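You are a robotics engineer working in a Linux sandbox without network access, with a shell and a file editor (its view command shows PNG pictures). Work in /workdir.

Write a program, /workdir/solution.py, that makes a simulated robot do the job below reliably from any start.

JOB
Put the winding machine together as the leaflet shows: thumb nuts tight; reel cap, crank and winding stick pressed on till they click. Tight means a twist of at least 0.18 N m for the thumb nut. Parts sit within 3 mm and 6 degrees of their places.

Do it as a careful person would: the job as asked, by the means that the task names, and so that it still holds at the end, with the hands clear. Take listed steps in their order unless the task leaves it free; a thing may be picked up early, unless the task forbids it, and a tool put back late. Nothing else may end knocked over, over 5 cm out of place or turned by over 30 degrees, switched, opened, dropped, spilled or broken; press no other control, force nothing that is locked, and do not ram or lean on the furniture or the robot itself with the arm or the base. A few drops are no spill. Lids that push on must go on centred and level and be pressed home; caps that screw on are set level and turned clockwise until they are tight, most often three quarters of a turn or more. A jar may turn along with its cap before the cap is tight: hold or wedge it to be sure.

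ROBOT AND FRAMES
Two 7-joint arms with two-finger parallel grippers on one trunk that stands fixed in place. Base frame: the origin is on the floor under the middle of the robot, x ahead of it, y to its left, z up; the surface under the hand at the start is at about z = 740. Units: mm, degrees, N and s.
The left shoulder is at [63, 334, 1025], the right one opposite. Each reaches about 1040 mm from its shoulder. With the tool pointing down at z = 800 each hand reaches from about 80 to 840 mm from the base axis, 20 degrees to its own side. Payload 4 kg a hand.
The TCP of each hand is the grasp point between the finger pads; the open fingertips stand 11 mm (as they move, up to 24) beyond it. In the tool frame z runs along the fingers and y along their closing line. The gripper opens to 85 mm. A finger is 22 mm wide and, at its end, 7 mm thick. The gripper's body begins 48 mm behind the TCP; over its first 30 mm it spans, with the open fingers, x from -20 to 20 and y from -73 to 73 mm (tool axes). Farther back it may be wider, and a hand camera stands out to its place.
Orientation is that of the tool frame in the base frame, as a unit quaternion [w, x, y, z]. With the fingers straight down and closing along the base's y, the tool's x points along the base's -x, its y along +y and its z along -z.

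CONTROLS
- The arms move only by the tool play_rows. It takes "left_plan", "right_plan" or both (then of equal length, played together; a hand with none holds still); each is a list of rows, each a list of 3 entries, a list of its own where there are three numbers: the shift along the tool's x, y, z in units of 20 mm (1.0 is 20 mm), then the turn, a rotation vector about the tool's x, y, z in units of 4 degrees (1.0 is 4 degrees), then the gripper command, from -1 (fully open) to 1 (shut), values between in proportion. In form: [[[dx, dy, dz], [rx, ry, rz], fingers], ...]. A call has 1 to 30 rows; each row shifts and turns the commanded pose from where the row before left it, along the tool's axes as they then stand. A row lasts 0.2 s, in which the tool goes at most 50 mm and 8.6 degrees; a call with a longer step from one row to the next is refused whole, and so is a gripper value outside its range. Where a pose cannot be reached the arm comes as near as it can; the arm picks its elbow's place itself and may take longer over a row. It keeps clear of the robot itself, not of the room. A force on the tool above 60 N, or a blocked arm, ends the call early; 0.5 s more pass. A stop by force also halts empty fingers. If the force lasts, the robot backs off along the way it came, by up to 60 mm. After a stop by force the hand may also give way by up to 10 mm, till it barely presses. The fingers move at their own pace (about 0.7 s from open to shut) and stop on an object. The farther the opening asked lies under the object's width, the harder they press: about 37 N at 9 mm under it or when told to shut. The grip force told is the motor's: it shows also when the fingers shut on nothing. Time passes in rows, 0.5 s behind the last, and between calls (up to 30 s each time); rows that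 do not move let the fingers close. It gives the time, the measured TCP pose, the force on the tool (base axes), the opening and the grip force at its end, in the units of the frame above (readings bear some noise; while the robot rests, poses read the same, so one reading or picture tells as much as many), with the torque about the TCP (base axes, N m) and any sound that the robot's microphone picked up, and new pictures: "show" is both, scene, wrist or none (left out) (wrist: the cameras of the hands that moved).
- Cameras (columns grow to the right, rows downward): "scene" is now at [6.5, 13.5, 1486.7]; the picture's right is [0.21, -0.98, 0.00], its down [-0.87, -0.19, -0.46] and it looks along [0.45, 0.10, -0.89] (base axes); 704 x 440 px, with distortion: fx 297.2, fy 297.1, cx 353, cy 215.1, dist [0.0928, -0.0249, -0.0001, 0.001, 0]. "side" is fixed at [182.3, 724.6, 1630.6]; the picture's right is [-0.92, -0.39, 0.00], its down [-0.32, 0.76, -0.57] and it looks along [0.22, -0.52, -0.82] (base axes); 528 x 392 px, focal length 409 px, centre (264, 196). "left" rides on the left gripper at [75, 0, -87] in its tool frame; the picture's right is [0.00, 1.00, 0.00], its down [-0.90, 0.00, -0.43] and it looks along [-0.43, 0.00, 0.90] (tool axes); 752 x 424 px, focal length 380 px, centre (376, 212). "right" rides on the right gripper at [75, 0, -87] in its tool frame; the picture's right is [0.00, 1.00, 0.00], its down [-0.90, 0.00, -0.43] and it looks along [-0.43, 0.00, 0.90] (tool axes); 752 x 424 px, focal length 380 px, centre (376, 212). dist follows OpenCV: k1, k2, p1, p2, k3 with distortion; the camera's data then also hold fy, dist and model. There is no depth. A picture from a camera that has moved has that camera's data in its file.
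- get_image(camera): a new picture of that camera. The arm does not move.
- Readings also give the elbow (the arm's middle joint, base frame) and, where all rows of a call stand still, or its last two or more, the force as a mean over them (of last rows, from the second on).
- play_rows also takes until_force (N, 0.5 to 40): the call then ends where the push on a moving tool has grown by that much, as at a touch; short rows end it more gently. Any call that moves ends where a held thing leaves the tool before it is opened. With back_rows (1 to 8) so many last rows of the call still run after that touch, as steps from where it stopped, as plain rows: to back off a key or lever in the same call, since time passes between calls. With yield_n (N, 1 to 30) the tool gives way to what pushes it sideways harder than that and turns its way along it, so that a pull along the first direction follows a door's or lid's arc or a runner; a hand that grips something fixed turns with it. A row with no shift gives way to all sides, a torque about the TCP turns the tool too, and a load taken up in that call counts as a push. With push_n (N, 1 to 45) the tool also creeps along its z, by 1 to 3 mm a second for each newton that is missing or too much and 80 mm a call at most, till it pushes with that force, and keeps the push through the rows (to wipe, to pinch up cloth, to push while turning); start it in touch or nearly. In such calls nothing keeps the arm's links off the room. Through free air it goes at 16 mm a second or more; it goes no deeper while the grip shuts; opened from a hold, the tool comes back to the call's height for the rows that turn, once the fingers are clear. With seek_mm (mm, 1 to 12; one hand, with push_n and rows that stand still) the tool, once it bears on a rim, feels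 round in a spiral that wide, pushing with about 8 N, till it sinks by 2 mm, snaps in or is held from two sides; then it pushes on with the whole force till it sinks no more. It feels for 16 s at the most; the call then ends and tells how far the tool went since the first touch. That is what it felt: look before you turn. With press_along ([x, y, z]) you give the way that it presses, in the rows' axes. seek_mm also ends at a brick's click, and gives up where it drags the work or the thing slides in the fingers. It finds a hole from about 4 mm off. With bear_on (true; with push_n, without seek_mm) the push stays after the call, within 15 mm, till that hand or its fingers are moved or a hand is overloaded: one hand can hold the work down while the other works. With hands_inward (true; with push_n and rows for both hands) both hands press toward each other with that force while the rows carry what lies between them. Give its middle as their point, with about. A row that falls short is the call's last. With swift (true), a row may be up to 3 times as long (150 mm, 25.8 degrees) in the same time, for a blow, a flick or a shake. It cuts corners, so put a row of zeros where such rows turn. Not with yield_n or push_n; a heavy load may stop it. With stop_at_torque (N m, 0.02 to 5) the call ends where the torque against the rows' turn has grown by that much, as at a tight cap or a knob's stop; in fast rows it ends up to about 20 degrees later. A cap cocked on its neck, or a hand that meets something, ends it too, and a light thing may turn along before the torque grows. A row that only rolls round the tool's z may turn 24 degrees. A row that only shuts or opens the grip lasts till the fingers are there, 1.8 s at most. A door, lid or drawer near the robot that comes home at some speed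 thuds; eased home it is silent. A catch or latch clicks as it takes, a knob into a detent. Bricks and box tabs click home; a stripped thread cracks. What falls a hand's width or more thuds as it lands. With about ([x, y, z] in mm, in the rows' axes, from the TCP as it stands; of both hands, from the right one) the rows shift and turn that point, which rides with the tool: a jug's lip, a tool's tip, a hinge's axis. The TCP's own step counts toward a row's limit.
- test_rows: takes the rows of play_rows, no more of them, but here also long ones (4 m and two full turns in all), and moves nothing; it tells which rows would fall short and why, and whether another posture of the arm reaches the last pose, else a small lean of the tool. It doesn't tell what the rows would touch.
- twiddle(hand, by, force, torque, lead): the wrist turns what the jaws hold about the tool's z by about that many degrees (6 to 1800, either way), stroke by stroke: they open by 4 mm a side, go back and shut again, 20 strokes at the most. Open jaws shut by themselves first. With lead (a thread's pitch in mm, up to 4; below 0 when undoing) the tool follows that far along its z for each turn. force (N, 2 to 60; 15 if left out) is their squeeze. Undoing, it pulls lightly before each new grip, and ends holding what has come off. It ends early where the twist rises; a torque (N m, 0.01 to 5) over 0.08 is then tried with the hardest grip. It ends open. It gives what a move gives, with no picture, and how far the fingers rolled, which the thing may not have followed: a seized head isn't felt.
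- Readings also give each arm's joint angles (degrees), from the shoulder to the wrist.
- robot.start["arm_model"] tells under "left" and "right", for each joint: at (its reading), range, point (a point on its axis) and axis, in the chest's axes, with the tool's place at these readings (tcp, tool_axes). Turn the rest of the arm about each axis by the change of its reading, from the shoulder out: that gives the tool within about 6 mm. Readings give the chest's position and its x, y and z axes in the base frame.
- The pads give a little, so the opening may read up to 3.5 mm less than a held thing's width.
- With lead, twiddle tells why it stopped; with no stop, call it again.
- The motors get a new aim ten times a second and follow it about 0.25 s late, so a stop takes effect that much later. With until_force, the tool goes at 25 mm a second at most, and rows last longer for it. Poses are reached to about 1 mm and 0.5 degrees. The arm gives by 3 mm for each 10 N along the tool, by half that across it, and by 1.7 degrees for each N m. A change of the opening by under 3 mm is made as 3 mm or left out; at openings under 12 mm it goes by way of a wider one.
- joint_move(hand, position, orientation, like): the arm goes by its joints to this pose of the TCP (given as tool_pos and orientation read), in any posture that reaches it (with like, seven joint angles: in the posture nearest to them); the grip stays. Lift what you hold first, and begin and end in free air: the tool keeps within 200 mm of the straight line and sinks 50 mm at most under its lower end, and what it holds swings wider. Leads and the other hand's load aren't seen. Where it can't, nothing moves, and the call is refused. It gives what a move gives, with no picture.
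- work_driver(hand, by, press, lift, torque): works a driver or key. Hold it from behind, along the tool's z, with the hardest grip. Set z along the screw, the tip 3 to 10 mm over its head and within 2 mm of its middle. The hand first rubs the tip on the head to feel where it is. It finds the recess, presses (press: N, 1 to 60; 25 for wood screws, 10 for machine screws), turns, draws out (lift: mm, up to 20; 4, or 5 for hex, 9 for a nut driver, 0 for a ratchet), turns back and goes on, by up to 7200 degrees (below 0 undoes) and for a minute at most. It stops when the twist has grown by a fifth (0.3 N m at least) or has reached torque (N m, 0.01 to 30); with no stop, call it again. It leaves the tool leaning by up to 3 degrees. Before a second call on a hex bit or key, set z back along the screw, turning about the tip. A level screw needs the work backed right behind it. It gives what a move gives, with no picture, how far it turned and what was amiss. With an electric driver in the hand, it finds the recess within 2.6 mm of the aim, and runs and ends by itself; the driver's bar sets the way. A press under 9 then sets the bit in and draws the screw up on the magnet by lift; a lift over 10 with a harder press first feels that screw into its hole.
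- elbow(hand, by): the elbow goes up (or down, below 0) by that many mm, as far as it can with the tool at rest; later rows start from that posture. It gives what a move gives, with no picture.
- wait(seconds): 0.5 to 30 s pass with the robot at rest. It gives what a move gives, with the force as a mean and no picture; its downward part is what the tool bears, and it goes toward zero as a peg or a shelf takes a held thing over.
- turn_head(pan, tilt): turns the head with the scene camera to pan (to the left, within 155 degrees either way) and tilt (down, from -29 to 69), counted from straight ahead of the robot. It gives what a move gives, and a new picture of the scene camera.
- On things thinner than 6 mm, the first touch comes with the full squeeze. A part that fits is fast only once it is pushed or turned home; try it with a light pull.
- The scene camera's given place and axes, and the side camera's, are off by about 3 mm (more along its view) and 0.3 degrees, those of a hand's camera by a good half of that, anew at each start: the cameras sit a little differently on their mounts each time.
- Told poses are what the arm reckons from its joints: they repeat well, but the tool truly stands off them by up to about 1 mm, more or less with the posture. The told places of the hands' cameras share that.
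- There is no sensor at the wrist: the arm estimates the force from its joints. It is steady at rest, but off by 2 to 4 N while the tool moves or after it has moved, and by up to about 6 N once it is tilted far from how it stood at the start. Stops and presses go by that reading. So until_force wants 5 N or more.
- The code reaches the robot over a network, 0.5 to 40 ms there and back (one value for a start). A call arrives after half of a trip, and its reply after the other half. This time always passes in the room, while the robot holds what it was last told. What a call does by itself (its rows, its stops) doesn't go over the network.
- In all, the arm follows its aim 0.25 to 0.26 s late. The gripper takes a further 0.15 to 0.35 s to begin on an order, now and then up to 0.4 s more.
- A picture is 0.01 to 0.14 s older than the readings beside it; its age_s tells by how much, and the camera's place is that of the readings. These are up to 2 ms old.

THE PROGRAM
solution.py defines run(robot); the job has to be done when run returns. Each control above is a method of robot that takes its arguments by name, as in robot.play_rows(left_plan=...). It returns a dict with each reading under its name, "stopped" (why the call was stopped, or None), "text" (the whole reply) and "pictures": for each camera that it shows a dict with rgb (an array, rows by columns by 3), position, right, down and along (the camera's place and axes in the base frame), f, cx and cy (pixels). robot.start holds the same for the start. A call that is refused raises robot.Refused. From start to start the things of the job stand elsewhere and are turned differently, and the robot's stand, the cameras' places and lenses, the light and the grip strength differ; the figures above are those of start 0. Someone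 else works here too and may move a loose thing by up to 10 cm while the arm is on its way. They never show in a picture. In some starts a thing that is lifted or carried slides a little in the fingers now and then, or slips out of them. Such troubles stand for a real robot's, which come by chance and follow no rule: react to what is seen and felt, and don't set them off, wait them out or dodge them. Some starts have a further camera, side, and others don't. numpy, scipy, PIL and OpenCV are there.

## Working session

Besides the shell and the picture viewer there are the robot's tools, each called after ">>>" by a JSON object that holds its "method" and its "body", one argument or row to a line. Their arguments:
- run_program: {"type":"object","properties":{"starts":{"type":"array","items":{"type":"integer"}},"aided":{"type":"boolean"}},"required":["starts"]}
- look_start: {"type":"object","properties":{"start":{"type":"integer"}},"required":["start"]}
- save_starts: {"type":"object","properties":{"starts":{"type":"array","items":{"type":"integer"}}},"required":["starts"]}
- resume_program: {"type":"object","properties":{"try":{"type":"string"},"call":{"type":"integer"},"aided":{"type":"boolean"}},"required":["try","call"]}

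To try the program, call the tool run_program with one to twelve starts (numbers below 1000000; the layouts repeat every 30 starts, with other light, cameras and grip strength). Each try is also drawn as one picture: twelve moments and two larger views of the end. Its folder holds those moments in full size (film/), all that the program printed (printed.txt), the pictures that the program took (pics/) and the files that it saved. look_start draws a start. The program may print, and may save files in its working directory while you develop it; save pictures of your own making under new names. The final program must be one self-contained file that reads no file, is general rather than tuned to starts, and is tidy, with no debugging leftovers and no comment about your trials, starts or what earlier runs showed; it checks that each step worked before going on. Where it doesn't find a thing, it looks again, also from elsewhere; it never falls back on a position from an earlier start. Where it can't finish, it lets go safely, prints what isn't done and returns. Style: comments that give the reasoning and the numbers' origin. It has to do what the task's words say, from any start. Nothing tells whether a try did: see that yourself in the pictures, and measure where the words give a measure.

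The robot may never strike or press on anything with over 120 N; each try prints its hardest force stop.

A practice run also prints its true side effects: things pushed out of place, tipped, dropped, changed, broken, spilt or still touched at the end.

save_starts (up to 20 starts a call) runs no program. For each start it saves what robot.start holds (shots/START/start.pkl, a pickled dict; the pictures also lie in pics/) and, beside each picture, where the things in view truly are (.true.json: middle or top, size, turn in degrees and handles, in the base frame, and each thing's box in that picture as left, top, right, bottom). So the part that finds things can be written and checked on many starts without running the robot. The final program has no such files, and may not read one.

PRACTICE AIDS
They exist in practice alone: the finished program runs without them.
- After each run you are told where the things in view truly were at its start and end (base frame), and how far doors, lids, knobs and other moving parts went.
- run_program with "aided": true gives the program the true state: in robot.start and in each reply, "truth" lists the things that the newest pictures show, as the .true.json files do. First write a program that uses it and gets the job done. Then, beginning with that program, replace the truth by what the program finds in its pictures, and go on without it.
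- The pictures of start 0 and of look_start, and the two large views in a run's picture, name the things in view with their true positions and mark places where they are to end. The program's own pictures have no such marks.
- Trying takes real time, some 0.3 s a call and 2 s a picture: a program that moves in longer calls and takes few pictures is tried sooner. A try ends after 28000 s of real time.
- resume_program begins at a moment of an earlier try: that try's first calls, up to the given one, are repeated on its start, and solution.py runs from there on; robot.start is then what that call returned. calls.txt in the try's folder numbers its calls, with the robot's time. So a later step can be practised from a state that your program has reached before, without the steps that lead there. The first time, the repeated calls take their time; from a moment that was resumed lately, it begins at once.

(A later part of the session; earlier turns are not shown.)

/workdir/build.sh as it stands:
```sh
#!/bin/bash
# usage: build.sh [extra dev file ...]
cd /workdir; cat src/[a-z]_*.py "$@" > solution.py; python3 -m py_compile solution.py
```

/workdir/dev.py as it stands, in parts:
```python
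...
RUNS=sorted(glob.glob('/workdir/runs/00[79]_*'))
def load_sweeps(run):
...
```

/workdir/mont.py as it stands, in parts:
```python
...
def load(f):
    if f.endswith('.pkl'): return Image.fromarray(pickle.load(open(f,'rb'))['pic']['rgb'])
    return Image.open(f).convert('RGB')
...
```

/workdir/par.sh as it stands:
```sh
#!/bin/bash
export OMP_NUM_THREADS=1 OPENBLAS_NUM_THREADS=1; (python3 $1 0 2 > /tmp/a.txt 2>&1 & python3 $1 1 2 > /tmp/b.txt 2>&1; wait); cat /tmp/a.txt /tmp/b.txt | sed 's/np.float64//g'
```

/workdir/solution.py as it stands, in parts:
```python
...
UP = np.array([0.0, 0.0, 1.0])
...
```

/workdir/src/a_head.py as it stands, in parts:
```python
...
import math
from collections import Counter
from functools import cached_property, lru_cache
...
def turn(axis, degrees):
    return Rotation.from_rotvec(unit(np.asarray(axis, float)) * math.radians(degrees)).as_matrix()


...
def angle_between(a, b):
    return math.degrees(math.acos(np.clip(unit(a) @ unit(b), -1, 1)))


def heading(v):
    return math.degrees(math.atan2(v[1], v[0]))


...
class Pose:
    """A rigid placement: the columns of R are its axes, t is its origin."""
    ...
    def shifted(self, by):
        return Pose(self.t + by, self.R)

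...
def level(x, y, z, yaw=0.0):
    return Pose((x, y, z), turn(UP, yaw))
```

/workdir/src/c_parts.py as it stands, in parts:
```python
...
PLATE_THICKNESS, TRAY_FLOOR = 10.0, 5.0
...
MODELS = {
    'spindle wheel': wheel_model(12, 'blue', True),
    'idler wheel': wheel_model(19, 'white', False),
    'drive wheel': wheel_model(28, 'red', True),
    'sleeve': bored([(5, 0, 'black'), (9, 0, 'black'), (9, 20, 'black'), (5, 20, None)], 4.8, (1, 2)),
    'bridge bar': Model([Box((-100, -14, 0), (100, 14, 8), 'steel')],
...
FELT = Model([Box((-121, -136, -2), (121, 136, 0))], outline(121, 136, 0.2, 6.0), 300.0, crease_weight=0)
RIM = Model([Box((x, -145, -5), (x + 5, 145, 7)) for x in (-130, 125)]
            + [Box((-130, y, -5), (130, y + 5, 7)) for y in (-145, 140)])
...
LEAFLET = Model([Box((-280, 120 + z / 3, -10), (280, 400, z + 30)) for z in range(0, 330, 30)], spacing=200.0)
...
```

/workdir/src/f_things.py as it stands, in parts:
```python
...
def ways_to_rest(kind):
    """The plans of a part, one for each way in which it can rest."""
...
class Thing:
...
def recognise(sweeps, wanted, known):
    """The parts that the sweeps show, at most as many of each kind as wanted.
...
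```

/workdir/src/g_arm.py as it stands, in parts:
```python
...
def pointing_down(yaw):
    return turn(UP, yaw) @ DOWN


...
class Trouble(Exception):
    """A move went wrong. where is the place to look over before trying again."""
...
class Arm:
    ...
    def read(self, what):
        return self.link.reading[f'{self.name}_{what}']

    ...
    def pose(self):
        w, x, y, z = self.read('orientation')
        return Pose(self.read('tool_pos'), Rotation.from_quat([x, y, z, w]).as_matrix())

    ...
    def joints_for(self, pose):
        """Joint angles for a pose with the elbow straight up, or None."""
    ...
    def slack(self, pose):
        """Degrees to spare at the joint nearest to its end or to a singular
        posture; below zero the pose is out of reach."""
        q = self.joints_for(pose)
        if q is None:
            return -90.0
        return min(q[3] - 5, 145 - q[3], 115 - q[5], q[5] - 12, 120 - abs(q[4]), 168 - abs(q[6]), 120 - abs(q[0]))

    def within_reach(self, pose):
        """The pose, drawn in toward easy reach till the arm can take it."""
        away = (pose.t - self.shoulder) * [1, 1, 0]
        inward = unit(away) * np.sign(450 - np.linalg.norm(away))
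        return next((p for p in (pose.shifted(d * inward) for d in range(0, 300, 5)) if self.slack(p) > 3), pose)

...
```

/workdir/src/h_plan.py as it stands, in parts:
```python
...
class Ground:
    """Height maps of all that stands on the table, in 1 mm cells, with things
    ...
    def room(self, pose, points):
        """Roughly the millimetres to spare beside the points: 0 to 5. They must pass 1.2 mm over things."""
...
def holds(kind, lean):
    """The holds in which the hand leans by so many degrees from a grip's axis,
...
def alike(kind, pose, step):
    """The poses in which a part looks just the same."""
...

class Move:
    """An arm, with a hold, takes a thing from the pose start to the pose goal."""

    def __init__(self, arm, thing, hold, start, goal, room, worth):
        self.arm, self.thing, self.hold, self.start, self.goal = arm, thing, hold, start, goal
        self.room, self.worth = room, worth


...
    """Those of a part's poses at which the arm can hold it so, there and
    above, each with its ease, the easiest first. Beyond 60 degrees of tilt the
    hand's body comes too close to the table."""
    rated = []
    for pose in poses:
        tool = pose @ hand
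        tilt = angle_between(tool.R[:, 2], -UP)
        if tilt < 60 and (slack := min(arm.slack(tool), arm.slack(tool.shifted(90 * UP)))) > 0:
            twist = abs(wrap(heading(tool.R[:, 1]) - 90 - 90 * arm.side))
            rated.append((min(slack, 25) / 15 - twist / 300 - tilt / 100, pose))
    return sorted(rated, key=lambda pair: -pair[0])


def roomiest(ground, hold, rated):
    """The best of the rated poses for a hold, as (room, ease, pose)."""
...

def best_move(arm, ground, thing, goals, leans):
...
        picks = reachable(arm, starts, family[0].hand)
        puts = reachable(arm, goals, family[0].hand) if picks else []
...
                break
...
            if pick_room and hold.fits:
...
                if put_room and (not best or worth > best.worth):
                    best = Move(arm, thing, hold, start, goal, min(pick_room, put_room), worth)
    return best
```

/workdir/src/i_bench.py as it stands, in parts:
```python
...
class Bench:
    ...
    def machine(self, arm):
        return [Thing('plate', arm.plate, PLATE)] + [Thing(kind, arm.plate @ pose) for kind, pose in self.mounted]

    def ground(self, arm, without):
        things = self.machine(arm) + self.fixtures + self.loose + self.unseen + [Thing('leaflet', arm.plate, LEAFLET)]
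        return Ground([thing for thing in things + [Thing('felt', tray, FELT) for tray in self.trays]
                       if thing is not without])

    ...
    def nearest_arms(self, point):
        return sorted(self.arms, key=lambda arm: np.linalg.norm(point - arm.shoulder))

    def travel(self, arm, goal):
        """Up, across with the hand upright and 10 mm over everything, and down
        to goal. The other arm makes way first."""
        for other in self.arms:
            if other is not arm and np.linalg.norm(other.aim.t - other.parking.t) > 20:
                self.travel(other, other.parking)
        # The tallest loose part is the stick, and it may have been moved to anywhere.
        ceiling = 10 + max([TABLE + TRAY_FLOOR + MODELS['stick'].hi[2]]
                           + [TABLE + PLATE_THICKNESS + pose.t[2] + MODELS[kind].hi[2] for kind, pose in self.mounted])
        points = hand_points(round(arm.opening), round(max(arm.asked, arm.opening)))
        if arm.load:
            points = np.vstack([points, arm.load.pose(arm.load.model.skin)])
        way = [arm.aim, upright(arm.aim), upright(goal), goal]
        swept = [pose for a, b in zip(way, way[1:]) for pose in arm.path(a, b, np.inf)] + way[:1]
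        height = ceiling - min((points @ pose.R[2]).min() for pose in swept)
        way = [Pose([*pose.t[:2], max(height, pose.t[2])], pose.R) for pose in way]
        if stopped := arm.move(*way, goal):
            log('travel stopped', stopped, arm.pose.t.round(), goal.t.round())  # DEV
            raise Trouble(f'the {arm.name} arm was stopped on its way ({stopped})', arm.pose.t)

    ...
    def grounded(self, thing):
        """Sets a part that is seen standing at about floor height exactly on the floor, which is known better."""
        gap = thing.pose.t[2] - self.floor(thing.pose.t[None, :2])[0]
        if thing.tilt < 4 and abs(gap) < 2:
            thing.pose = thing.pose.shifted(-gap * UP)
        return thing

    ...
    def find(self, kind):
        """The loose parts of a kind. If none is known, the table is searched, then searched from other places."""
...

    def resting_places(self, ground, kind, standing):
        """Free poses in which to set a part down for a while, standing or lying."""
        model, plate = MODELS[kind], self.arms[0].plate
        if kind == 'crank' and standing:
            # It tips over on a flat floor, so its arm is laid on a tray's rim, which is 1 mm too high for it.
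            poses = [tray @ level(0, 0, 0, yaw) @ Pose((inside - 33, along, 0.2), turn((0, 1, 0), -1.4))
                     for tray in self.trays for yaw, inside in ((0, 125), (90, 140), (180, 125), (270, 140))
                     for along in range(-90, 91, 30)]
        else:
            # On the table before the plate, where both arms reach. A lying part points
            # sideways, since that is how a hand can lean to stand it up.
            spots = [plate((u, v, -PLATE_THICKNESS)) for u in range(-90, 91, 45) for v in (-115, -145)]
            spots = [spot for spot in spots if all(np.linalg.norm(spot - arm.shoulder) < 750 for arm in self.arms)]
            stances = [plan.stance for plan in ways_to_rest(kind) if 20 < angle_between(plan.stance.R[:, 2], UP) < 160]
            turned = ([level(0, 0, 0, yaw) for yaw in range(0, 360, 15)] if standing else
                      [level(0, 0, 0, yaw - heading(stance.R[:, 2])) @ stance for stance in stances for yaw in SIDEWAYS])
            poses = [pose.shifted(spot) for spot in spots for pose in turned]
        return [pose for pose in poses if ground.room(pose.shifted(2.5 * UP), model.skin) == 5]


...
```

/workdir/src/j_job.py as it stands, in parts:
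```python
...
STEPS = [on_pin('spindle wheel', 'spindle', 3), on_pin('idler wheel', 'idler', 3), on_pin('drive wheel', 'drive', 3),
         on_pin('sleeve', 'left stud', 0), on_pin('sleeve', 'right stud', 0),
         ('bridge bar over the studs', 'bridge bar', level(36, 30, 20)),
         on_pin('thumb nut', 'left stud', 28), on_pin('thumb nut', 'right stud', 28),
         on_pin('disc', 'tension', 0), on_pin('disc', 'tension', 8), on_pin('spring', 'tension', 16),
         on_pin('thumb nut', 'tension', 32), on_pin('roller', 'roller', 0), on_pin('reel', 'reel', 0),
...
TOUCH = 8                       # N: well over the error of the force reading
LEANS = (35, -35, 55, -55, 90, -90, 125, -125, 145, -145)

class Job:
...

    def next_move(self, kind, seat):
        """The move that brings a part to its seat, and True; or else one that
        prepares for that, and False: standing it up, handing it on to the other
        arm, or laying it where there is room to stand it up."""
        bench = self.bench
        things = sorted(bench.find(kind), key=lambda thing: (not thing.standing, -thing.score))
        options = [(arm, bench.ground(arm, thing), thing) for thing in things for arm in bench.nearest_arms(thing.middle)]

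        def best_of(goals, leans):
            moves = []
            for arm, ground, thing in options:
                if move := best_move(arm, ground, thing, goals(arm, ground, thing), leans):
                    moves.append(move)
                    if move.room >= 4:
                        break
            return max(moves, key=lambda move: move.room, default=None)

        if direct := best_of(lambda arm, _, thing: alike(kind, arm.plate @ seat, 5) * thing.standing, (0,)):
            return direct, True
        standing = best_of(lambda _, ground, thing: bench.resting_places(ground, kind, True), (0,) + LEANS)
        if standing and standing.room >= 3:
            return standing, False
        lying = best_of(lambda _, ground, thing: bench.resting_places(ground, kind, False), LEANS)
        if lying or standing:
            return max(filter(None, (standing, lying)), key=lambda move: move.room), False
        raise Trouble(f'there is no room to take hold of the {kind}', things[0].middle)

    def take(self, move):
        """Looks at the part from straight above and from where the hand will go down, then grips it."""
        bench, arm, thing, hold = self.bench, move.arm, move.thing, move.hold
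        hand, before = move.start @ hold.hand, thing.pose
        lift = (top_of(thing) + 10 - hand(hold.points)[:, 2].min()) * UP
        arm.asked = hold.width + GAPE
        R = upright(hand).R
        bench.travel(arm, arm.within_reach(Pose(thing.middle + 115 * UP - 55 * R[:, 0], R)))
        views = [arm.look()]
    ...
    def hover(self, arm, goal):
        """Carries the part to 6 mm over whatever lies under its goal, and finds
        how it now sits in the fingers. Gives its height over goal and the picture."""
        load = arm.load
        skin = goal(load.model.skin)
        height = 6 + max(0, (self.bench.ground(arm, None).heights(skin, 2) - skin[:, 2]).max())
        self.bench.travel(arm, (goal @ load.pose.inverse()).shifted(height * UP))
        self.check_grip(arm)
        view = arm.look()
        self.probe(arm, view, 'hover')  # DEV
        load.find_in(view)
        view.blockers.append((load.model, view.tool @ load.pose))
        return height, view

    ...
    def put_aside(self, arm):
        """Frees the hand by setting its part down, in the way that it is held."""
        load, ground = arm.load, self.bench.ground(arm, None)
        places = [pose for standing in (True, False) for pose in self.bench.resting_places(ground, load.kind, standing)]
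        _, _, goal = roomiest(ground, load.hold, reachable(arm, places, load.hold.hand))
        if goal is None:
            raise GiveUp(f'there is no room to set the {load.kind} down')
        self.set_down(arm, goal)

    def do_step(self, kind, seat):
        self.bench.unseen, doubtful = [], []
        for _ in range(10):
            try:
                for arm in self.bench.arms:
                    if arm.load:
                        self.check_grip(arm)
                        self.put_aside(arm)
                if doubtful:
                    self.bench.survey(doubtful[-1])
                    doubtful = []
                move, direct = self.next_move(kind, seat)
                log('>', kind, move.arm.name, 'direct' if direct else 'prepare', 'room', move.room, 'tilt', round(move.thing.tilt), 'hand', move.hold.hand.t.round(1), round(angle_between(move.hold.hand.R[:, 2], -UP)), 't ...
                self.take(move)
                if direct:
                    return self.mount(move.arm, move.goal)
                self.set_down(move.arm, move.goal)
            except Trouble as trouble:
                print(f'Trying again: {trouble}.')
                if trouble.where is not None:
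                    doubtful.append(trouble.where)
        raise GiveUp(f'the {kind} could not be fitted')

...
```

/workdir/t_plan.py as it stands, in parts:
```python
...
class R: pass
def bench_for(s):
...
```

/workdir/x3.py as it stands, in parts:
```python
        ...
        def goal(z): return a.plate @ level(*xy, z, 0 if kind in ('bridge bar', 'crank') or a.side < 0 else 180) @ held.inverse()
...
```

```bash
cd /workdir && python3 - <<'E'
p='/workdir/src/i_bench.py'; s=open(p).read()
a=s.index("    def resting_places")
s=s[:a]+'''    def resting_places(self, ground, kind, standing, takers):
        """Free poses in which to set a part down for a while, standing or
        lying, such that one of the takers can go on with it at ease."""
        model, plate = MODELS[kind], self.arms[0].plate
        spots = [plate((u, v, -PLATE_THICKNESS)) for u in range(-90, 91, 45) for v in (-115, -145)]
        spots += [tray((x, y, 0)) for tray in self.trays for x in (-60, 0, 60) for y in (-70, 0)]
        if not standing:
            stances = [plan.stance for plan in ways_to_rest(kind) if 20 < angle_between(plan.stance.R[:, 2], UP) < 160]
            poses = [level(*spot, yaw) @ stance for spot in spots for yaw in range(0, 360, 30) for stance in stances]
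        elif kind == 'crank':
            # It tips over on a flat floor, so its arm is laid on a tray's rim, which is 1 mm too high for it.
            poses = [tray @ level(0, 0, 0, yaw) @ Pose((inside - 33, along, 0.2), turn((0, 1, 0), -1.4))
                     for tray in self.trays for yaw, inside in ((0, 125), (90, 140), (180, 125), (270, 140))
                     for along in range(-90, 91, 30)]
        else:
            poses = [level(*spot, yaw) for spot in spots for yaw in range(0, 360, 30)]

        def at_ease(arm, pose):
            lean = np.eye(3) if standing else turn(np.cross(UP, pose.R[:, 2]), 55)
            yaws = [90 * arm.side] if standing else heading(pose.R[:, 2]) + np.array([0, 180])
            return any(arm.slack(Pose(pose.t + 25 * UP, lean @ pointing_down(yaw))) > 22 for yaw in yaws)

        return [pose for pose in poses if any(at_ease(arm, pose) for arm in takers)
                and ground.room(pose.shifted(2.5 * UP), model.skin) == 5]
'''
s=s.replace('''        way = [Pose([*pose.t[:2], max(height, pose.t[2])], pose.R) for pose in way]
''','''        way = [arm.within_reach(Pose([*pose.t[:2], max(height, pose.t[2])], pose.R)) for pose in way]
''')
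open(p,'w').write(s)
p='/workdir/src/j_job.py'; s=open(p).read()
s=s.replace("LEANS = (35, -35, 55, -55, 90, -90, 125, -125, 145, -145)","LEANS = [0] + [sign * lean for lean in (15, 35, 55, 75, 90, 105, 125, 145) for sign in (1, -1)]")
s=s.replace('''        standing = best_of(lambda _, ground, thing: bench.resting_places(ground, kind, True), (0,) + LEANS)''','''        hand = holds(kind, 0)[0][0].hand
        takers = [arm for arm in bench.arms if reachable(arm, alike(kind, arm.plate @ seat, 30), hand)]
        standing = best_of(lambda _, ground, thing: bench.resting_places(ground, kind, True, takers), LEANS)''')
s=s.replace("bench.resting_places(ground, kind, False), LEANS)","bench.resting_places(ground, kind, False, takers), LEANS)")
s=s.replace("self.bench.resting_places(ground, load.kind, standing)]","self.bench.resting_places(ground, load.kind, standing, [arm])]")
open(p,'w').write(s)
p='/workdir/src/h_plan.py'; s=open(p).read()
s=s.replace("arm.slack(tool.shifted(90 * UP)))) > 0:","arm.slack(tool.shifted(35 * UP)))) > 2:")
open(p,'w').write(s)
p='/workdir/src/g_arm.py'; s=open(p).read()
s=s.replace("for d in range(0, 300, 5)) if self.slack(p) > 3), pose)","for d in range(0, 300, 2)) if self.slack(p) > 2), pose)")
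open(p,'w').write(s)
E
cat > t_cache.py <<'E'
from dev import *
for run in RUNS[int(sys.argv[1])::int(sys.argv[2])]:
  sweeps,known,plate=load_sweeps(run); ch=recognise(sweeps,KIT,known)
  pickle.dump(dict(things=[(t.kind,t.pose.t,t.pose.R,t.score) for t in ch],known=[(t.kind,t.pose.t,t.pose.R) for t in known]),open(run+'/seen.pkl','wb'))
E
./par.sh t_cache.py
cat > t_plan2.py <<'E'
from t_plan import *
def real(run):
    s=int(run.split('start')[1])%30
    r=R(); r.start=pickle.load(open(f'shots/{s}/start.pkl','rb')); job=Job(r); b=job.bench; d=pickle.load(open(run+'/seen.pkl','rb'))
    K=[Pose(t,Rm) for k,t,Rm in d['known']]; b.arms[0].plate,b.arms[1].plate=K[1],K[3]; b.trays=[K[0],K[2]]; b.fixtures=[Thing('tray',t,RIM) for t in b.trays]
    for k,t,Rm,sc in d['things']: th=b.grounded(Thing(k,Pose(t,Rm))); th.score=sc; b.loose.append(th)
    return job
def sim(job,name):
    t0=time.time(); b=job.bench; o=[]
    for _,kind,seat in STEPS:
        if not any(t.kind==kind for t in b.loose): b.mounted.append((kind,seat)); continue
        for n in range(4):
            try: m,d=job.next_move(kind,seat)
            except Trouble as e: o.append(f'{kind[:6]}:NONE'); b.loose.remove([t for t in b.loose if t.kind==kind][0]); break
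            b.loose.remove(m.thing)
            sl=[m.arm.slack(p@m.hold.hand) for p in (m.start,m.goal)]; tl=[angle_between((p@m.hold.hand).R[:,2],-UP) for p in (m.start,m.goal)]
            if not d or m.room<4 or min(sl)<6: o.append(f"{kind[:6]}:{m.arm.name[0]}{'D' if d else 'P'}r{m.room}t{tl[0]:.0f}/{tl[1]:.0f}s{sl[0]:.0f}/{sl[1]:.0f}"+('' if d else f'w{m.hold.width}m{m.hold.merit:.1f}'))
            if d: break
            b.loose.append(Thing(kind,m.goal))
        b.mounted.append((kind,seat))
    print(name,f'{time.time()-t0:.0f}s',' '.join(o),flush=True)
if __name__=='__main__':
  for run in RUNS[int(sys.argv[1])::int(sys.argv[2])]: sim(real(run),run[-7:])
  for s in (0,12,14,20,19,11,15,9)[int(sys.argv[1])::2]: sim(bench_for(s),s)
E
time ./par.sh t_plan2.py; python3 -c "
import pickle
T=pickle.load(open('/workdir/truth30.pkl','rb'))
print([t for t in T[20] if t['name'] in('idler wheel','bridge bar')])"
```

```text
_start1 6s sleeve:lPr5t0/0s44/38w18m4.1 crank:rPr5t35/55s34/26w14m2.4
_start8 7s idler :rDr5t0/0s5/51 roller:lPr5t34/55s46/40w20m3.9 crank:rPr5t6/4s17/45w13.5m4.2 crank:rPr5t35/55s25/21w14m2.7
start36 6s idler :rDr5t0/0s6/41 crank:rPr5t12/11s31/48w13.5m4.2 crank:lPr5t35/55s12/29w14m2.7 crank:lPr5t15/15s40/40w14m3.4 crank:lPr5t15/15s40/40w14m3.4
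start42 6s thumb :lDr5t0/0s5/44 crank:rPr5t18/19s22/48w13.5m4.2 crank:rPr5t35/55s23/21w14m2.3 crank:rPr5t15/15s5/35w14m4.2 crank:lDr4t1/0s6/51 stick:rDr5t0/0s3/37
start48 5s sleeve:lPr5t0/0s40/38w18m4.1 thumb :lPr5t0/0s23/38w25.5m3.2 crank:rPr5t4/4s32/43w13.5m4.2 crank:rPr5t35/55s33/24w14m2.7
start54 4s 
0 5s thumb :lPr5t15/15s20/29w25.5m3.2 crank:rPr1t19/19s4/37w13.5m2.9 crank:lPr5t35/55s46/5w14m2.7 crank:rDr4t1/0s4/39
14 5s sleeve:lPr5t0/0s43/29w18m4.1 crank:rPr5t31/31s32/29w13.5m2.8 crank:rPr5t35/55s50/27w14m2.7 crank:rPr5t35/35s44/31w14m4.2
19 5s thumb :lDr5t0/0s4/50 thumb :lPr5t15/15s15/32w25.5m2.7 crank:rPr5t11/11s15/36w13.5m4.2 crank:rPr5t55/35s14/30w14m2.1 crank:rDr4t1/0s5/35
15 5s sleeve:lPr5t0/0s42/26w18m4.1 crank:rPr5t4/4s21/44w14m4.3 crank:lPr5t35/55s29/34w14m2.7
_start5 6s crank:rPr5t5/4s15/46w13.5m4.2 crank:rPr5t35/55s18/37w14m2.7
start33 6s sleeve:lPr5t15/15s33/29w18m4.0 sleeve:lPr5t0/0s35/42w18m4.1 roller:lPr5t35/55s48/27w20m4.1 crank:rPr3t35/55s37/28w14m1.2
start40 5s crank:rPr5t2/4s13/38w13.5m4.2 crank:lPr5t35/55s11/28w14m2.7 crank:lPr5t15/15s47/47w14m4.2 crank:lPr5t15/15s47/47w14m4.2
start47 6s crank:rPr5t9/4s17/49w13.5m4.2 crank:lPr5t11/11s19/28w13.5m4.2 crank:lPr5t35/55s50/24w14m2.7 crank:lPr5t35/35s38/38w14m2.3
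start53 5s sleeve:lPr5t0/0s47/28w18m4.1 thumb :lPr5t0/0s24/28w25.5m3.2
12 5s thumb :lDr5t0/0s5/45 crank:rPr5t4/4s5/30w13.5m4.2 crank:lPr5t55/35s4/19w14m2.1
20 4s crank:rPr5t11/11s40/44w13.5m4.2 crank:lPr5t35/55s29/30w14m2.7
11 5s sleeve:lPr5t0/0s36/41w18m4.1 sleeve:lPr5t0/0s29/41w18m4.1 roller:lPr5t0/0s29/41w20m4.6 crank:rPr5t11/11s33/31w13.5m4.2 crank:rPr5t35/55s41/36w14m2.7
9 4s crank:rPr5t11/11s20/47w13.5m4.2 crank:lPr5t35/55s21/32w14m2.3
[{'name': 'idler wheel', 'centre': [590.0, -216.0, 752.0], 'size': [38.0, 38.0, 14.0], 'yaw': -91.0, 'tilt': 0, 'foot_top_z': [745.0, 759.0]}, {'name': 'bridge bar', 'centre': [680.0, -222.0, 761.0], 'size': [200.0, 28.0, 8.0], 'yaw': -91.0, 'tilt': 0, 'foot_top_z': [757.0, 765.0]}]
real	0m57.190s
user	1m38.485s
sys	0m6.150s
```

```bash
cd /workdir && python3 - <<'E'
p='/workdir/src/j_job.py'; s=open(p).read()
s=s.replace('''        standing = best_of(lambda _, ground, thing: bench.resting_places(ground, kind, True, takers), LEANS)''','''
        def rests(standing):
            return lambda arm, ground, _: bench.resting_places(ground, kind, standing, [arm] if arm in takers else takers)

        standing = best_of(rests(True), LEANS)''')
s=s.replace("best_of(lambda _, ground, thing: bench.resting_places(ground, kind, False, takers), LEANS)","best_of(rests(False), LEANS)")
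open(p,'w').write(s)
E
time ./par.sh t_plan2.py
```

```text
_start1 6s sleeve:lPr5t0/0s44/38w18m4.1 crank:rPr5t35/55s34/26w14m2.4
_start8 6s idler :rDr5t0/0s5/51 roller:lPr5t34/55s46/40w20m3.9 crank:rPr5t6/4s17/45w13.5m4.2 crank:rPr5t35/55s25/21w14m2.7
start36 5s idler :rDr5t0/0s6/41 crank:rPr5t12/11s31/48w13.5m4.2 crank:lPr5t35/55s12/29w14m2.7 crank:lPr5t15/15s40/40w14m3.4 crank:lPr5t15/15s40/40w14m3.4
start42 5s thumb :lDr5t0/0s5/44 crank:rPr5t18/19s22/43w13.5m4.2 crank:lPr5t35/55s5/42w14m2.7 crank:lPr5t15/15s32/32w14m4.2 crank:lPr5t15/15s32/32w14m4.2 stick:rDr5t0/0s3/37
start48 5s sleeve:lPr5t0/0s40/38w18m4.1 thumb :lPr5t0/0s23/38w25.5m3.2 crank:rPr5t4/4s32/43w13.5m4.2 crank:rPr5t35/55s33/24w14m2.7
start54 4s 
0 4s thumb :lPr5t15/15s20/43w25.5m3.2 crank:rPr1t19/19s8/38w13.5m2.9 crank:rPr5t35/55s35/21w14m2.7
14 6s sleeve:lPr5t0/0s43/29w18m4.1 crank:rPr5t31/31s32/29w13.5m2.8 crank:rPr5t35/55s50/27w14m2.7 crank:rPr5t35/35s44/31w14m4.2
19 5s thumb :lDr5t0/0s4/50 thumb :lPr5t15/15s15/32w25.5m2.7 crank:rPr5t11/11s15/36w13.5m4.2 crank:rPr5t55/35s14/35w14m2.1 crank:lDr4t1/0s4/46
15 5s sleeve:lPr5t0/0s42/26w18m4.1 crank:rPr5t4/4s21/30w14m4.3 crank:rPr5t35/55s36/26w14m2.7 crank:rPr5t35/35s43/30w14m4.2
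_start5 5s crank:rPr5t5/4s15/46w13.5m4.2 crank:rPr5t55/35s9/17w14m2.1
start33 6s sleeve:lPr5t15/15s33/29w18m4.0 sleeve:lPr5t0/0s35/42w18m4.1 roller:lPr5t35/55s48/27w20m4.1 crank:rPr3t35/55s37/28w14m1.2
start40 5s crank:rPr5t2/4s13/38w13.5m4.2 crank:lPr5t35/55s11/28w14m2.7 crank:lPr5t15/15s47/47w14m4.2 crank:lPr5t15/15s47/47w14m4.2
start47 6s crank:rPr5t17/19s29/30w13.5m3.9 crank:lPr5t35/55s38/24w14m1.8 crank:lPr5t35/35s38/38w14m2.3 crank:lPr5t35/35s38/38w14m2.3
start53 5s sleeve:lPr5t0/0s47/28w18m4.1 thumb :lPr5t0/0s24/28w25.5m3.2
12 5s thumb :lDr5t0/0s5/45 crank:rPr5t4/4s5/30w13.5m4.2 crank:lPr5t55/35s4/19w14m2.1
20 4s crank:rPr5t4/4s19/36w13.5m4.2 crank:rPr5t35/55s38/26w14m2.7
11 6s sleeve:lPr5t0/0s36/41w18m4.1 sleeve:lPr5t0/0s29/41w18m4.1 roller:lPr5t0/0s29/41w20m4.6 crank:rPr5t11/11s33/31w13.5m4.2 crank:rPr5t35/55s41/36w14m2.7
9 4s crank:rPr5t11/11s20/42w13.5m4.2 crank:rPr5t35/55s46/29w14m2.7
real	0m54.118s
user	1m36.618s
sys	0m4.818s
```

```bash
cd /workdir && cat > t_dbg.py <<'E'
from t_plan2 import *
np.set_printoptions(suppress=True,precision=1,linewidth=200)
for run in [r for r in RUNS if r[-2:] in ('36','47')]:
    job=real(run); b=job.bench
    b.mounted=[(k,s) for _,k,s in STEPS[:15]]; b.loose=[t for t in b.loose if t.kind in('crank','stick','block')]
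    kind,seat=STEPS[15][1:]
    print(run,'plate',b.arms[0].plate.t,[ (a.name,[round(a.slack(a.plate@seat@f[0].hand)) for f in holds(kind,0)]) for a in b.arms])
    for n in range(3):
        m,d=job.next_move(kind,seat)
        print(m.arm.name,d,m.start.t,'z',m.start.R[:,2],'->',m.goal.t,'x',m.goal.R[:,0],'z',m.goal.R[:,2])
        b.loose.remove(m.thing); th=Thing(kind,m.goal); b.loose.append(th)
        for a in b.arms:
            g=b.ground(a,th)
            if th.standing:
                print('  ',a.name,[(round(a.slack(th.pose@f[0].hand)),g.room(th.pose@f[0].hand,f[0].points),f[0].fits,g.room(a.plate@seat@f[0].hand,f[0].points), a.joints_for(th.pose@f[0].hand)) for f in holds(kind,0)])
            else:
                P=b.resting_places(g,kind,True,[a]); mv=best_move(a,g,th,P,LEANS); print('  ',a.name,len(P),mv and mv.room)
E
python3 t_dbg.py
```

```text
/workdir/runs/009_start36 plate [526.8   8.9 750. ] [('left', [40, 50]), ('right', [42, 42])]
right False [ 420.6 -455.2  749.3] z [-0.1  1.  -0. ] -> [430.  115.8 749.5] x [-0.  -1.  -0.1] z [-1.  0.  0.]
   left 19 5
   right 21 None
left False [430.  115.8 749.5] z [-1.  0.  0.] -> [597.9 303.2 744.9] x [ 1. -0.  0.] z [-0.  0.  1.]
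   left [(-10, 5, True, 4, array([  2.9,  47.9,   0. ,  88.2,   0.1,  42.5, 177.8])), (30, 0, True, 4, array([ 2.9, 47.9,  0. , 88.2,  0.1, 42.5, -2.2]))]
   right [(-90, 5, True, 4, None), (-90, 0, True, 4, None)]
left False [597.9 303.2 744.9] z [-0.  0.  1.] -> [597.9 303.2 744.9] x [ 1. -0.  0.] z [-0.  0.  1.]
   left [(-10, 5, True, 4, array([  2.9,  47.9,   0. ,  88.2,   0.1,  42.5, 177.8])), (30, 0, True, 4, array([ 2.9, 47.9,  0. , 88.2,  0.1, 42.5, -2.2]))]
   right [(-90, 5, True, 4, None), (-90, 0, True, 4, None)]
/workdir/runs/009_start47 plate [527.3 109.9 750. ] [('left', [44, 44]), ('right', [49, 41])]
right False [ 352.5 -254.6  756.4] z [ 0.9 -0.4 -0.2] -> [358.3 149.1 749.5] x [ 0.5  0.9 -0.1] z [ 0.9 -0.5  0. ]
   left 26 5
   right 15 None
left False [358.3 149.1 749.5] z [ 0.9 -0.5  0. ] -> [604.  399.1 745.3] x [1. 0. 0.] z [-0. -0.  1.]
   left [(-5, 5, True, 4, array([  -7.3,   48.8,    0. ,   85.9,   -0.2,   43.9, -173.3])), (32, 0, True, 4, array([-7.3, 48.8,  0. , 85.9, -0.2, 43.9,  6.7]))]
   right [(-90, 5, True, 4, None), (-90, 0, True, 4, None)]
left False [604.  399.1 745.3] z [-0. -0.  1.] -> [604.  399.1 745.3] x [1. 0. 0.] z [-0. -0.  1.]
   left [(-5, 5, True, 4, array([  -7.3,   48.8,    0. ,   85.9,   -0.2,   43.9, -173.3])), (32, 0, True, 4, array([-7.3, 48.8,  0. , 85.9, -0.2, 43.9,  6.7]))]
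   right [(-90, 5, True, 4, None), (-90, 0, True, 4, None)]
```

```bash
cd /workdir && python3 - <<'E'
p='/workdir/src/i_bench.py'; s=open(p).read()
a=s.index("    def resting_places")
s=s[:a]+'''    def resting_places(self, ground, kind, standing):
        """Free poses in which to set a part down for a while, standing or lying:
        on the table before the plate, where both arms reach, or in a tray."""
        spots = [self.arms[0].plate((u, v, -PLATE_THICKNESS)) for u in (0, -60, 60) for v in (-115, -145)]
        spots += [tray((x, y, 0)) for tray in self.trays for x in (-60, 0, 60) for y in (-70, 0)]
        if not standing:
            stances = [plan.stance for plan in ways_to_rest(kind) if 20 < angle_between(plan.stance.R[:, 2], UP) < 160]
            poses = [level(*spot, yaw) @ stance for spot in spots for yaw in range(0, 360, 30) for stance in stances]
        elif kind == 'crank':
            # It tips over on a flat floor, so its arm is laid on a tray's rim, which is 1 mm too high for it.
            poses = [tray @ level(0, 0, 0, yaw) @ Pose((inside - 33, along, 0.2), turn((0, 1, 0), -1.4))
                     for tray in self.trays for yaw, inside in ((0, 125), (90, 140), (180, 125), (270, 140))
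                     for along in range(-90, 91, 30)]
        else:
            poses = [level(*spot, yaw) for spot in spots for yaw in range(0, 360, 30)]
        return [pose for pose in poses if ground.room(pose.shifted(2.5 * UP), MODELS[kind].skin) == 5]
'''
s=s.replace('''    def ground(self, arm, without):
        things = self.machine(arm) + self.fixtures + self.loose + self.unseen + [Thing('leaflet', arm.plate, LEAFLET)]
        return Ground([thing for thing in things + [Thing('felt', tray, FELT) for tray in self.trays]
                       if thing is not without])''','''    def ground(self, arm, without=None):
        things = self.machine(arm) + self.fixtures + self.loose + self.unseen + [Thing('leaflet', arm.plate, LEAFLET)]
        return Ground([thing for thing in things + [Thing('felt', tray, FELT) for tray in self.trays]
                       if thing is not without])''')
open(p,'w').write(s)

p='/workdir/src/j_job.py'; s=open(p).read()
a=s.index("    def next_move"); b=s.index("    def take(")
s=s[:a]+'''    def first_move(self, ground, thing, seat, moves, room, slack):
        """The first of so many moves that bring a part to its seat, or None. The
        moves before the last set it down: to hand it on to the other arm, to
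        stand it up, or to lay it so that it can be stood up."""
        for arm in self.bench.nearest_arms(thing.middle):
            if moves == 1:
                goals = alike(thing.kind, arm.plate @ seat, 5) if thing.standing else []
            else:
                goals = self.bench.resting_places(ground, thing.kind, moves == 2)
            for _ in range(8):
                move = best_move(arm, ground, thing, goals, (0,) if moves == 1 else LEANS, room, slack)
                if not move:
                    break
                # Later moves need wider margins, as a part never ends quite where it is put.
                if moves == 1 or self.first_move(ground, Thing(thing.kind, move.goal), seat, moves - 1, 4, 8):
                    return move
                goals = [goal for goal in goals if np.linalg.norm(goal.t - move.goal.t) > 80
                         or not (thing.kind in ROUND and moves == 2 or np.allclose(goal.R, move.goal.R, atol=0.1))]
        return None

    def next_move(self, kind, seat):
        """The next move toward filling a seat, and whether it is the last. Room
        to spare comes first, few moves second."""
        things = sorted(self.bench.find(kind), key=lambda thing: -thing.score)
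        grounds = [self.bench.ground(self.bench.nearest_arms(thing.middle)[0], thing) for thing in things]
        for room in (3, 1):
            for moves in (1, 2, 3, 4):
                for thing, ground in zip(things, grounds):
                    if move := self.first_move(ground, thing, seat, moves, room, 3):
                        return move, moves == 1
        raise Trouble(f'there is no room to take hold of the {kind}', things[0].middle)

'''+s[b:]
s=s.replace("self.bench.ground(arm, None)","self.bench.ground(arm)")
s=s.replace("self.bench.resting_places(ground, load.kind, standing, [arm])]","self.bench.resting_places(ground, load.kind, standing)]")
s=s.replace("roomiest(ground, load.hold, reachable(arm, places, load.hold.hand))","roomiest(ground, load.hold, reachable(arm, places, load.hold.hand, 8))")
s=s.replace("'room', move.room, ","'worth', round(move.worth, 1), ")
open(p,'w').write(s)

p='/workdir/src/h_plan.py'; s=open(p).read()
s=s.replace("def reachable(arm, poses, hand):","def reachable(arm, poses, hand, least_slack):")
s=s.replace("arm.slack(tool.shifted(35 * UP)))) > 2:","arm.slack(tool.shifted(35 * UP)))) > least_slack:")
a=s.index("class Move:"); b=s.index("def reachable")
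s=s[:a]+'''# An arm, with a hold, takes a thing from the pose start to the pose goal.
Move = namedtuple('Move', 'arm thing hold start goal worth')


'''+s[b:]
a=s.index("def best_move")
s=s[:a]+'''def best_move(arm, ground, thing, goals, leans, least_room, least_slack):
    """The best way for an arm to bring a thing to one of the goals, or None."""
    starts, best = alike(thing.kind, thing.pose, 5), None
    for family in (family for lean in leans for family in holds(thing.kind, lean)):
        picks = reachable(arm, starts, family[0].hand, least_slack)
        puts = reachable(arm, goals, family[0].hand, least_slack) if picks else []
        for hold in family if puts else ():
            if best and hold.merit + 5 + picks[0][0] + puts[0][0] <= best.worth:
                break
            pick_room, pick_ease, start = roomiest(ground, hold, picks)
            if pick_room >= least_room and hold.fits:
                put_room, put_ease, goal = roomiest(ground, hold, puts)
                worth = hold.merit + min(pick_room, put_room) + pick_ease + put_ease
                if put_room >= least_room and (not best or worth > best.worth):
                    best = Move(arm, thing, hold, start, goal, worth)
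    return best
'''
open(p,'w').write(s)
E
sed -i 's/from collections import Counter/from collections import Counter, namedtuple/' src/a_head.py
sed -i 's/if not d or m.room<4 or min(sl)<6/rm=b.ground(m.arm).room(m.start@m.hold.hand,m.hold.points)\n            if not d or rm<4 or min(sl)<6/; s/r{m.room}t/r{rm}t/' t_plan2.py
sed -i 's/for s in (0,12,14,20,19,11,15,9)/for s in (0,2,4,7,9,11,13,14,15,19,20,21,22,25,26,27,28,29)/' t_plan2.py
time ./par.sh t_plan2.py
```

```text
_start1 6s sleeve:lPr5t0/0s44/46w18m4.1 crank:rPr5t35/55s34/24w14m2.4
_start8 6s idler :rDr5t0/0s5/51 roller:lPr5t34/55s46/40w20m3.9 crank:rPr5t6/4s17/34w13.5m4.2 crank:lPr5t35/55s9/8w14m2.7
start36 5s idler :rDr5t0/0s6/41 crank:rPr5t12/11s31/43w13.5m4.2 crank:lPr5t35/55s22/33w14m2.7
start42 5s thumb :lDr5t0/0s5/44 crank:rPr5t46/55s39/16w14m3.2 stick:rDr5t0/0s3/37
start48 6s sleeve:lPr5t0/0s40/46w18m4.1 thumb :lPr5t0/0s23/46w25.5m3.2 crank:rPr5t4/4s32/38w13.5m4.2 crank:lPr5t35/55s21/23w14m2.7
start54 4s 
0 6s thumb :lPr5t15/15s20/33w25.5m3.2 crank:rPr1t19/19s4/37w13.5m2.9 crank:lPr5t35/55s46/16w14m2.7
4 5s thumb :lDr5t0/0s6/45 crank:rPr5t11/11s12/36w13.5m4.2 crank:rPr5t35/55s3/37w14m2.7
9 4s crank:rPr5t11/11s20/51w13.5m4.2 crank:lPr5t35/55s14/35w14m2.7
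13 4s disc:lDr5t0/0s4/27 crank:rDr5t0/0s6/44
15 6s sleeve:lPr5t0/0s42/33w18m4.1 crank:rPr5t4/4s21/28w14m4.3 crank:rPr5t35/55s47/27w14m2.7
20 4s crank:rPr5t11/11s40/38w13.5m4.2 crank:lPr5t35/55s10/34w14m2.7
22 6s crank:rPr5t4/4s17/27w14m4.3 crank:rPr5t35/55s51/25w14m2.7
26 5s crank:rPr5t4/4s21/32w14m4.3 crank:rPr5t35/55s48/29w14m2.7
28 5s thumb :lDr5t0/0s6/40 crank:rPr5t11/11s15/42w13.5m4.2 crank:lPr5t35/55s18/43w14m2.7
_start5 6s crank:rPr5t5/4s15/40w13.5m4.2 crank:lPr5t35/55s17/43w14m2.7
start33 6s sleeve:lPr5t15/15s33/34w18m4.0 sleeve:lPr5t0/0s35/49w18m4.1 roller:lPr5t35/55s48/28w20m4.1 crank:rPr3t35/55s37/24w14m1.2
start40 5s crank:rPr5t2/4s13/30w13.5m4.2 crank:lPr5t35/55s20/41w14m2.7
start47 6s crank:rPr5t17/19s29/41w13.5m3.9 crank:rPr5t35/55s9/23w14m2.7
start53 6s sleeve:lPr5t0/0s47/35w18m4.1 thumb :lPr5t0/0s24/35w25.5m3.2
2 5s crank:rPr5t4/4s17/31w14m4.3 crank:rPr5t35/55s30/28w14m2.7
7 4s crank:rPr5t11/11s23/26w13.5m4.2 crank:rPr5t35/55s28/30w14m2.7
11 6s sleeve:lPr5t0/0s36/50w18m4.1 sleeve:lPr5t0/0s29/50w18m4.1 roller:lPr5t0/0s29/50w20m4.6 crank:rPr5t4/4s24/39w13.5m4.2 crank:rPr5t35/55s14/36w14m2.7
14 6s sleeve:lPr5t0/0s43/38w18m4.1 crank:rPr5t31/31s32/35w13.5m2.8 crank:rPr5t35/55s30/19w14m2.7
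19 5s thumb :lDr5t0/0s4/50 thumb :lPr5t15/15s15/32w25.5m2.7 crank:rPr5t11/11s15/36w13.5m4.2 crank:rPr5t55/35s14/30w14m2.1 crank:rDr5t1/0s5/35
21 5s crank:rPr5t4/4s12/30w14m4.3 crank:rPr5t35/55s28/39w14m2.7
25 4s 
27 4s 
29 5s crank:rPr5t11/11s22/40w13.5m4.2 crank:rPr5t35/55s28/38w14m2.7
real	1m23.069s
user	2m28.712s
sys	0m9.780s
```

```bash
cd /workdir && sed -i 's|rated.append((min(slack, 25) / 15 - twist|rated.append((math.log(min(slack, 25)) - twist|' src/h_plan.py && ./build.sh && wc -l solution.py
```

```text
1643 solution.py
```

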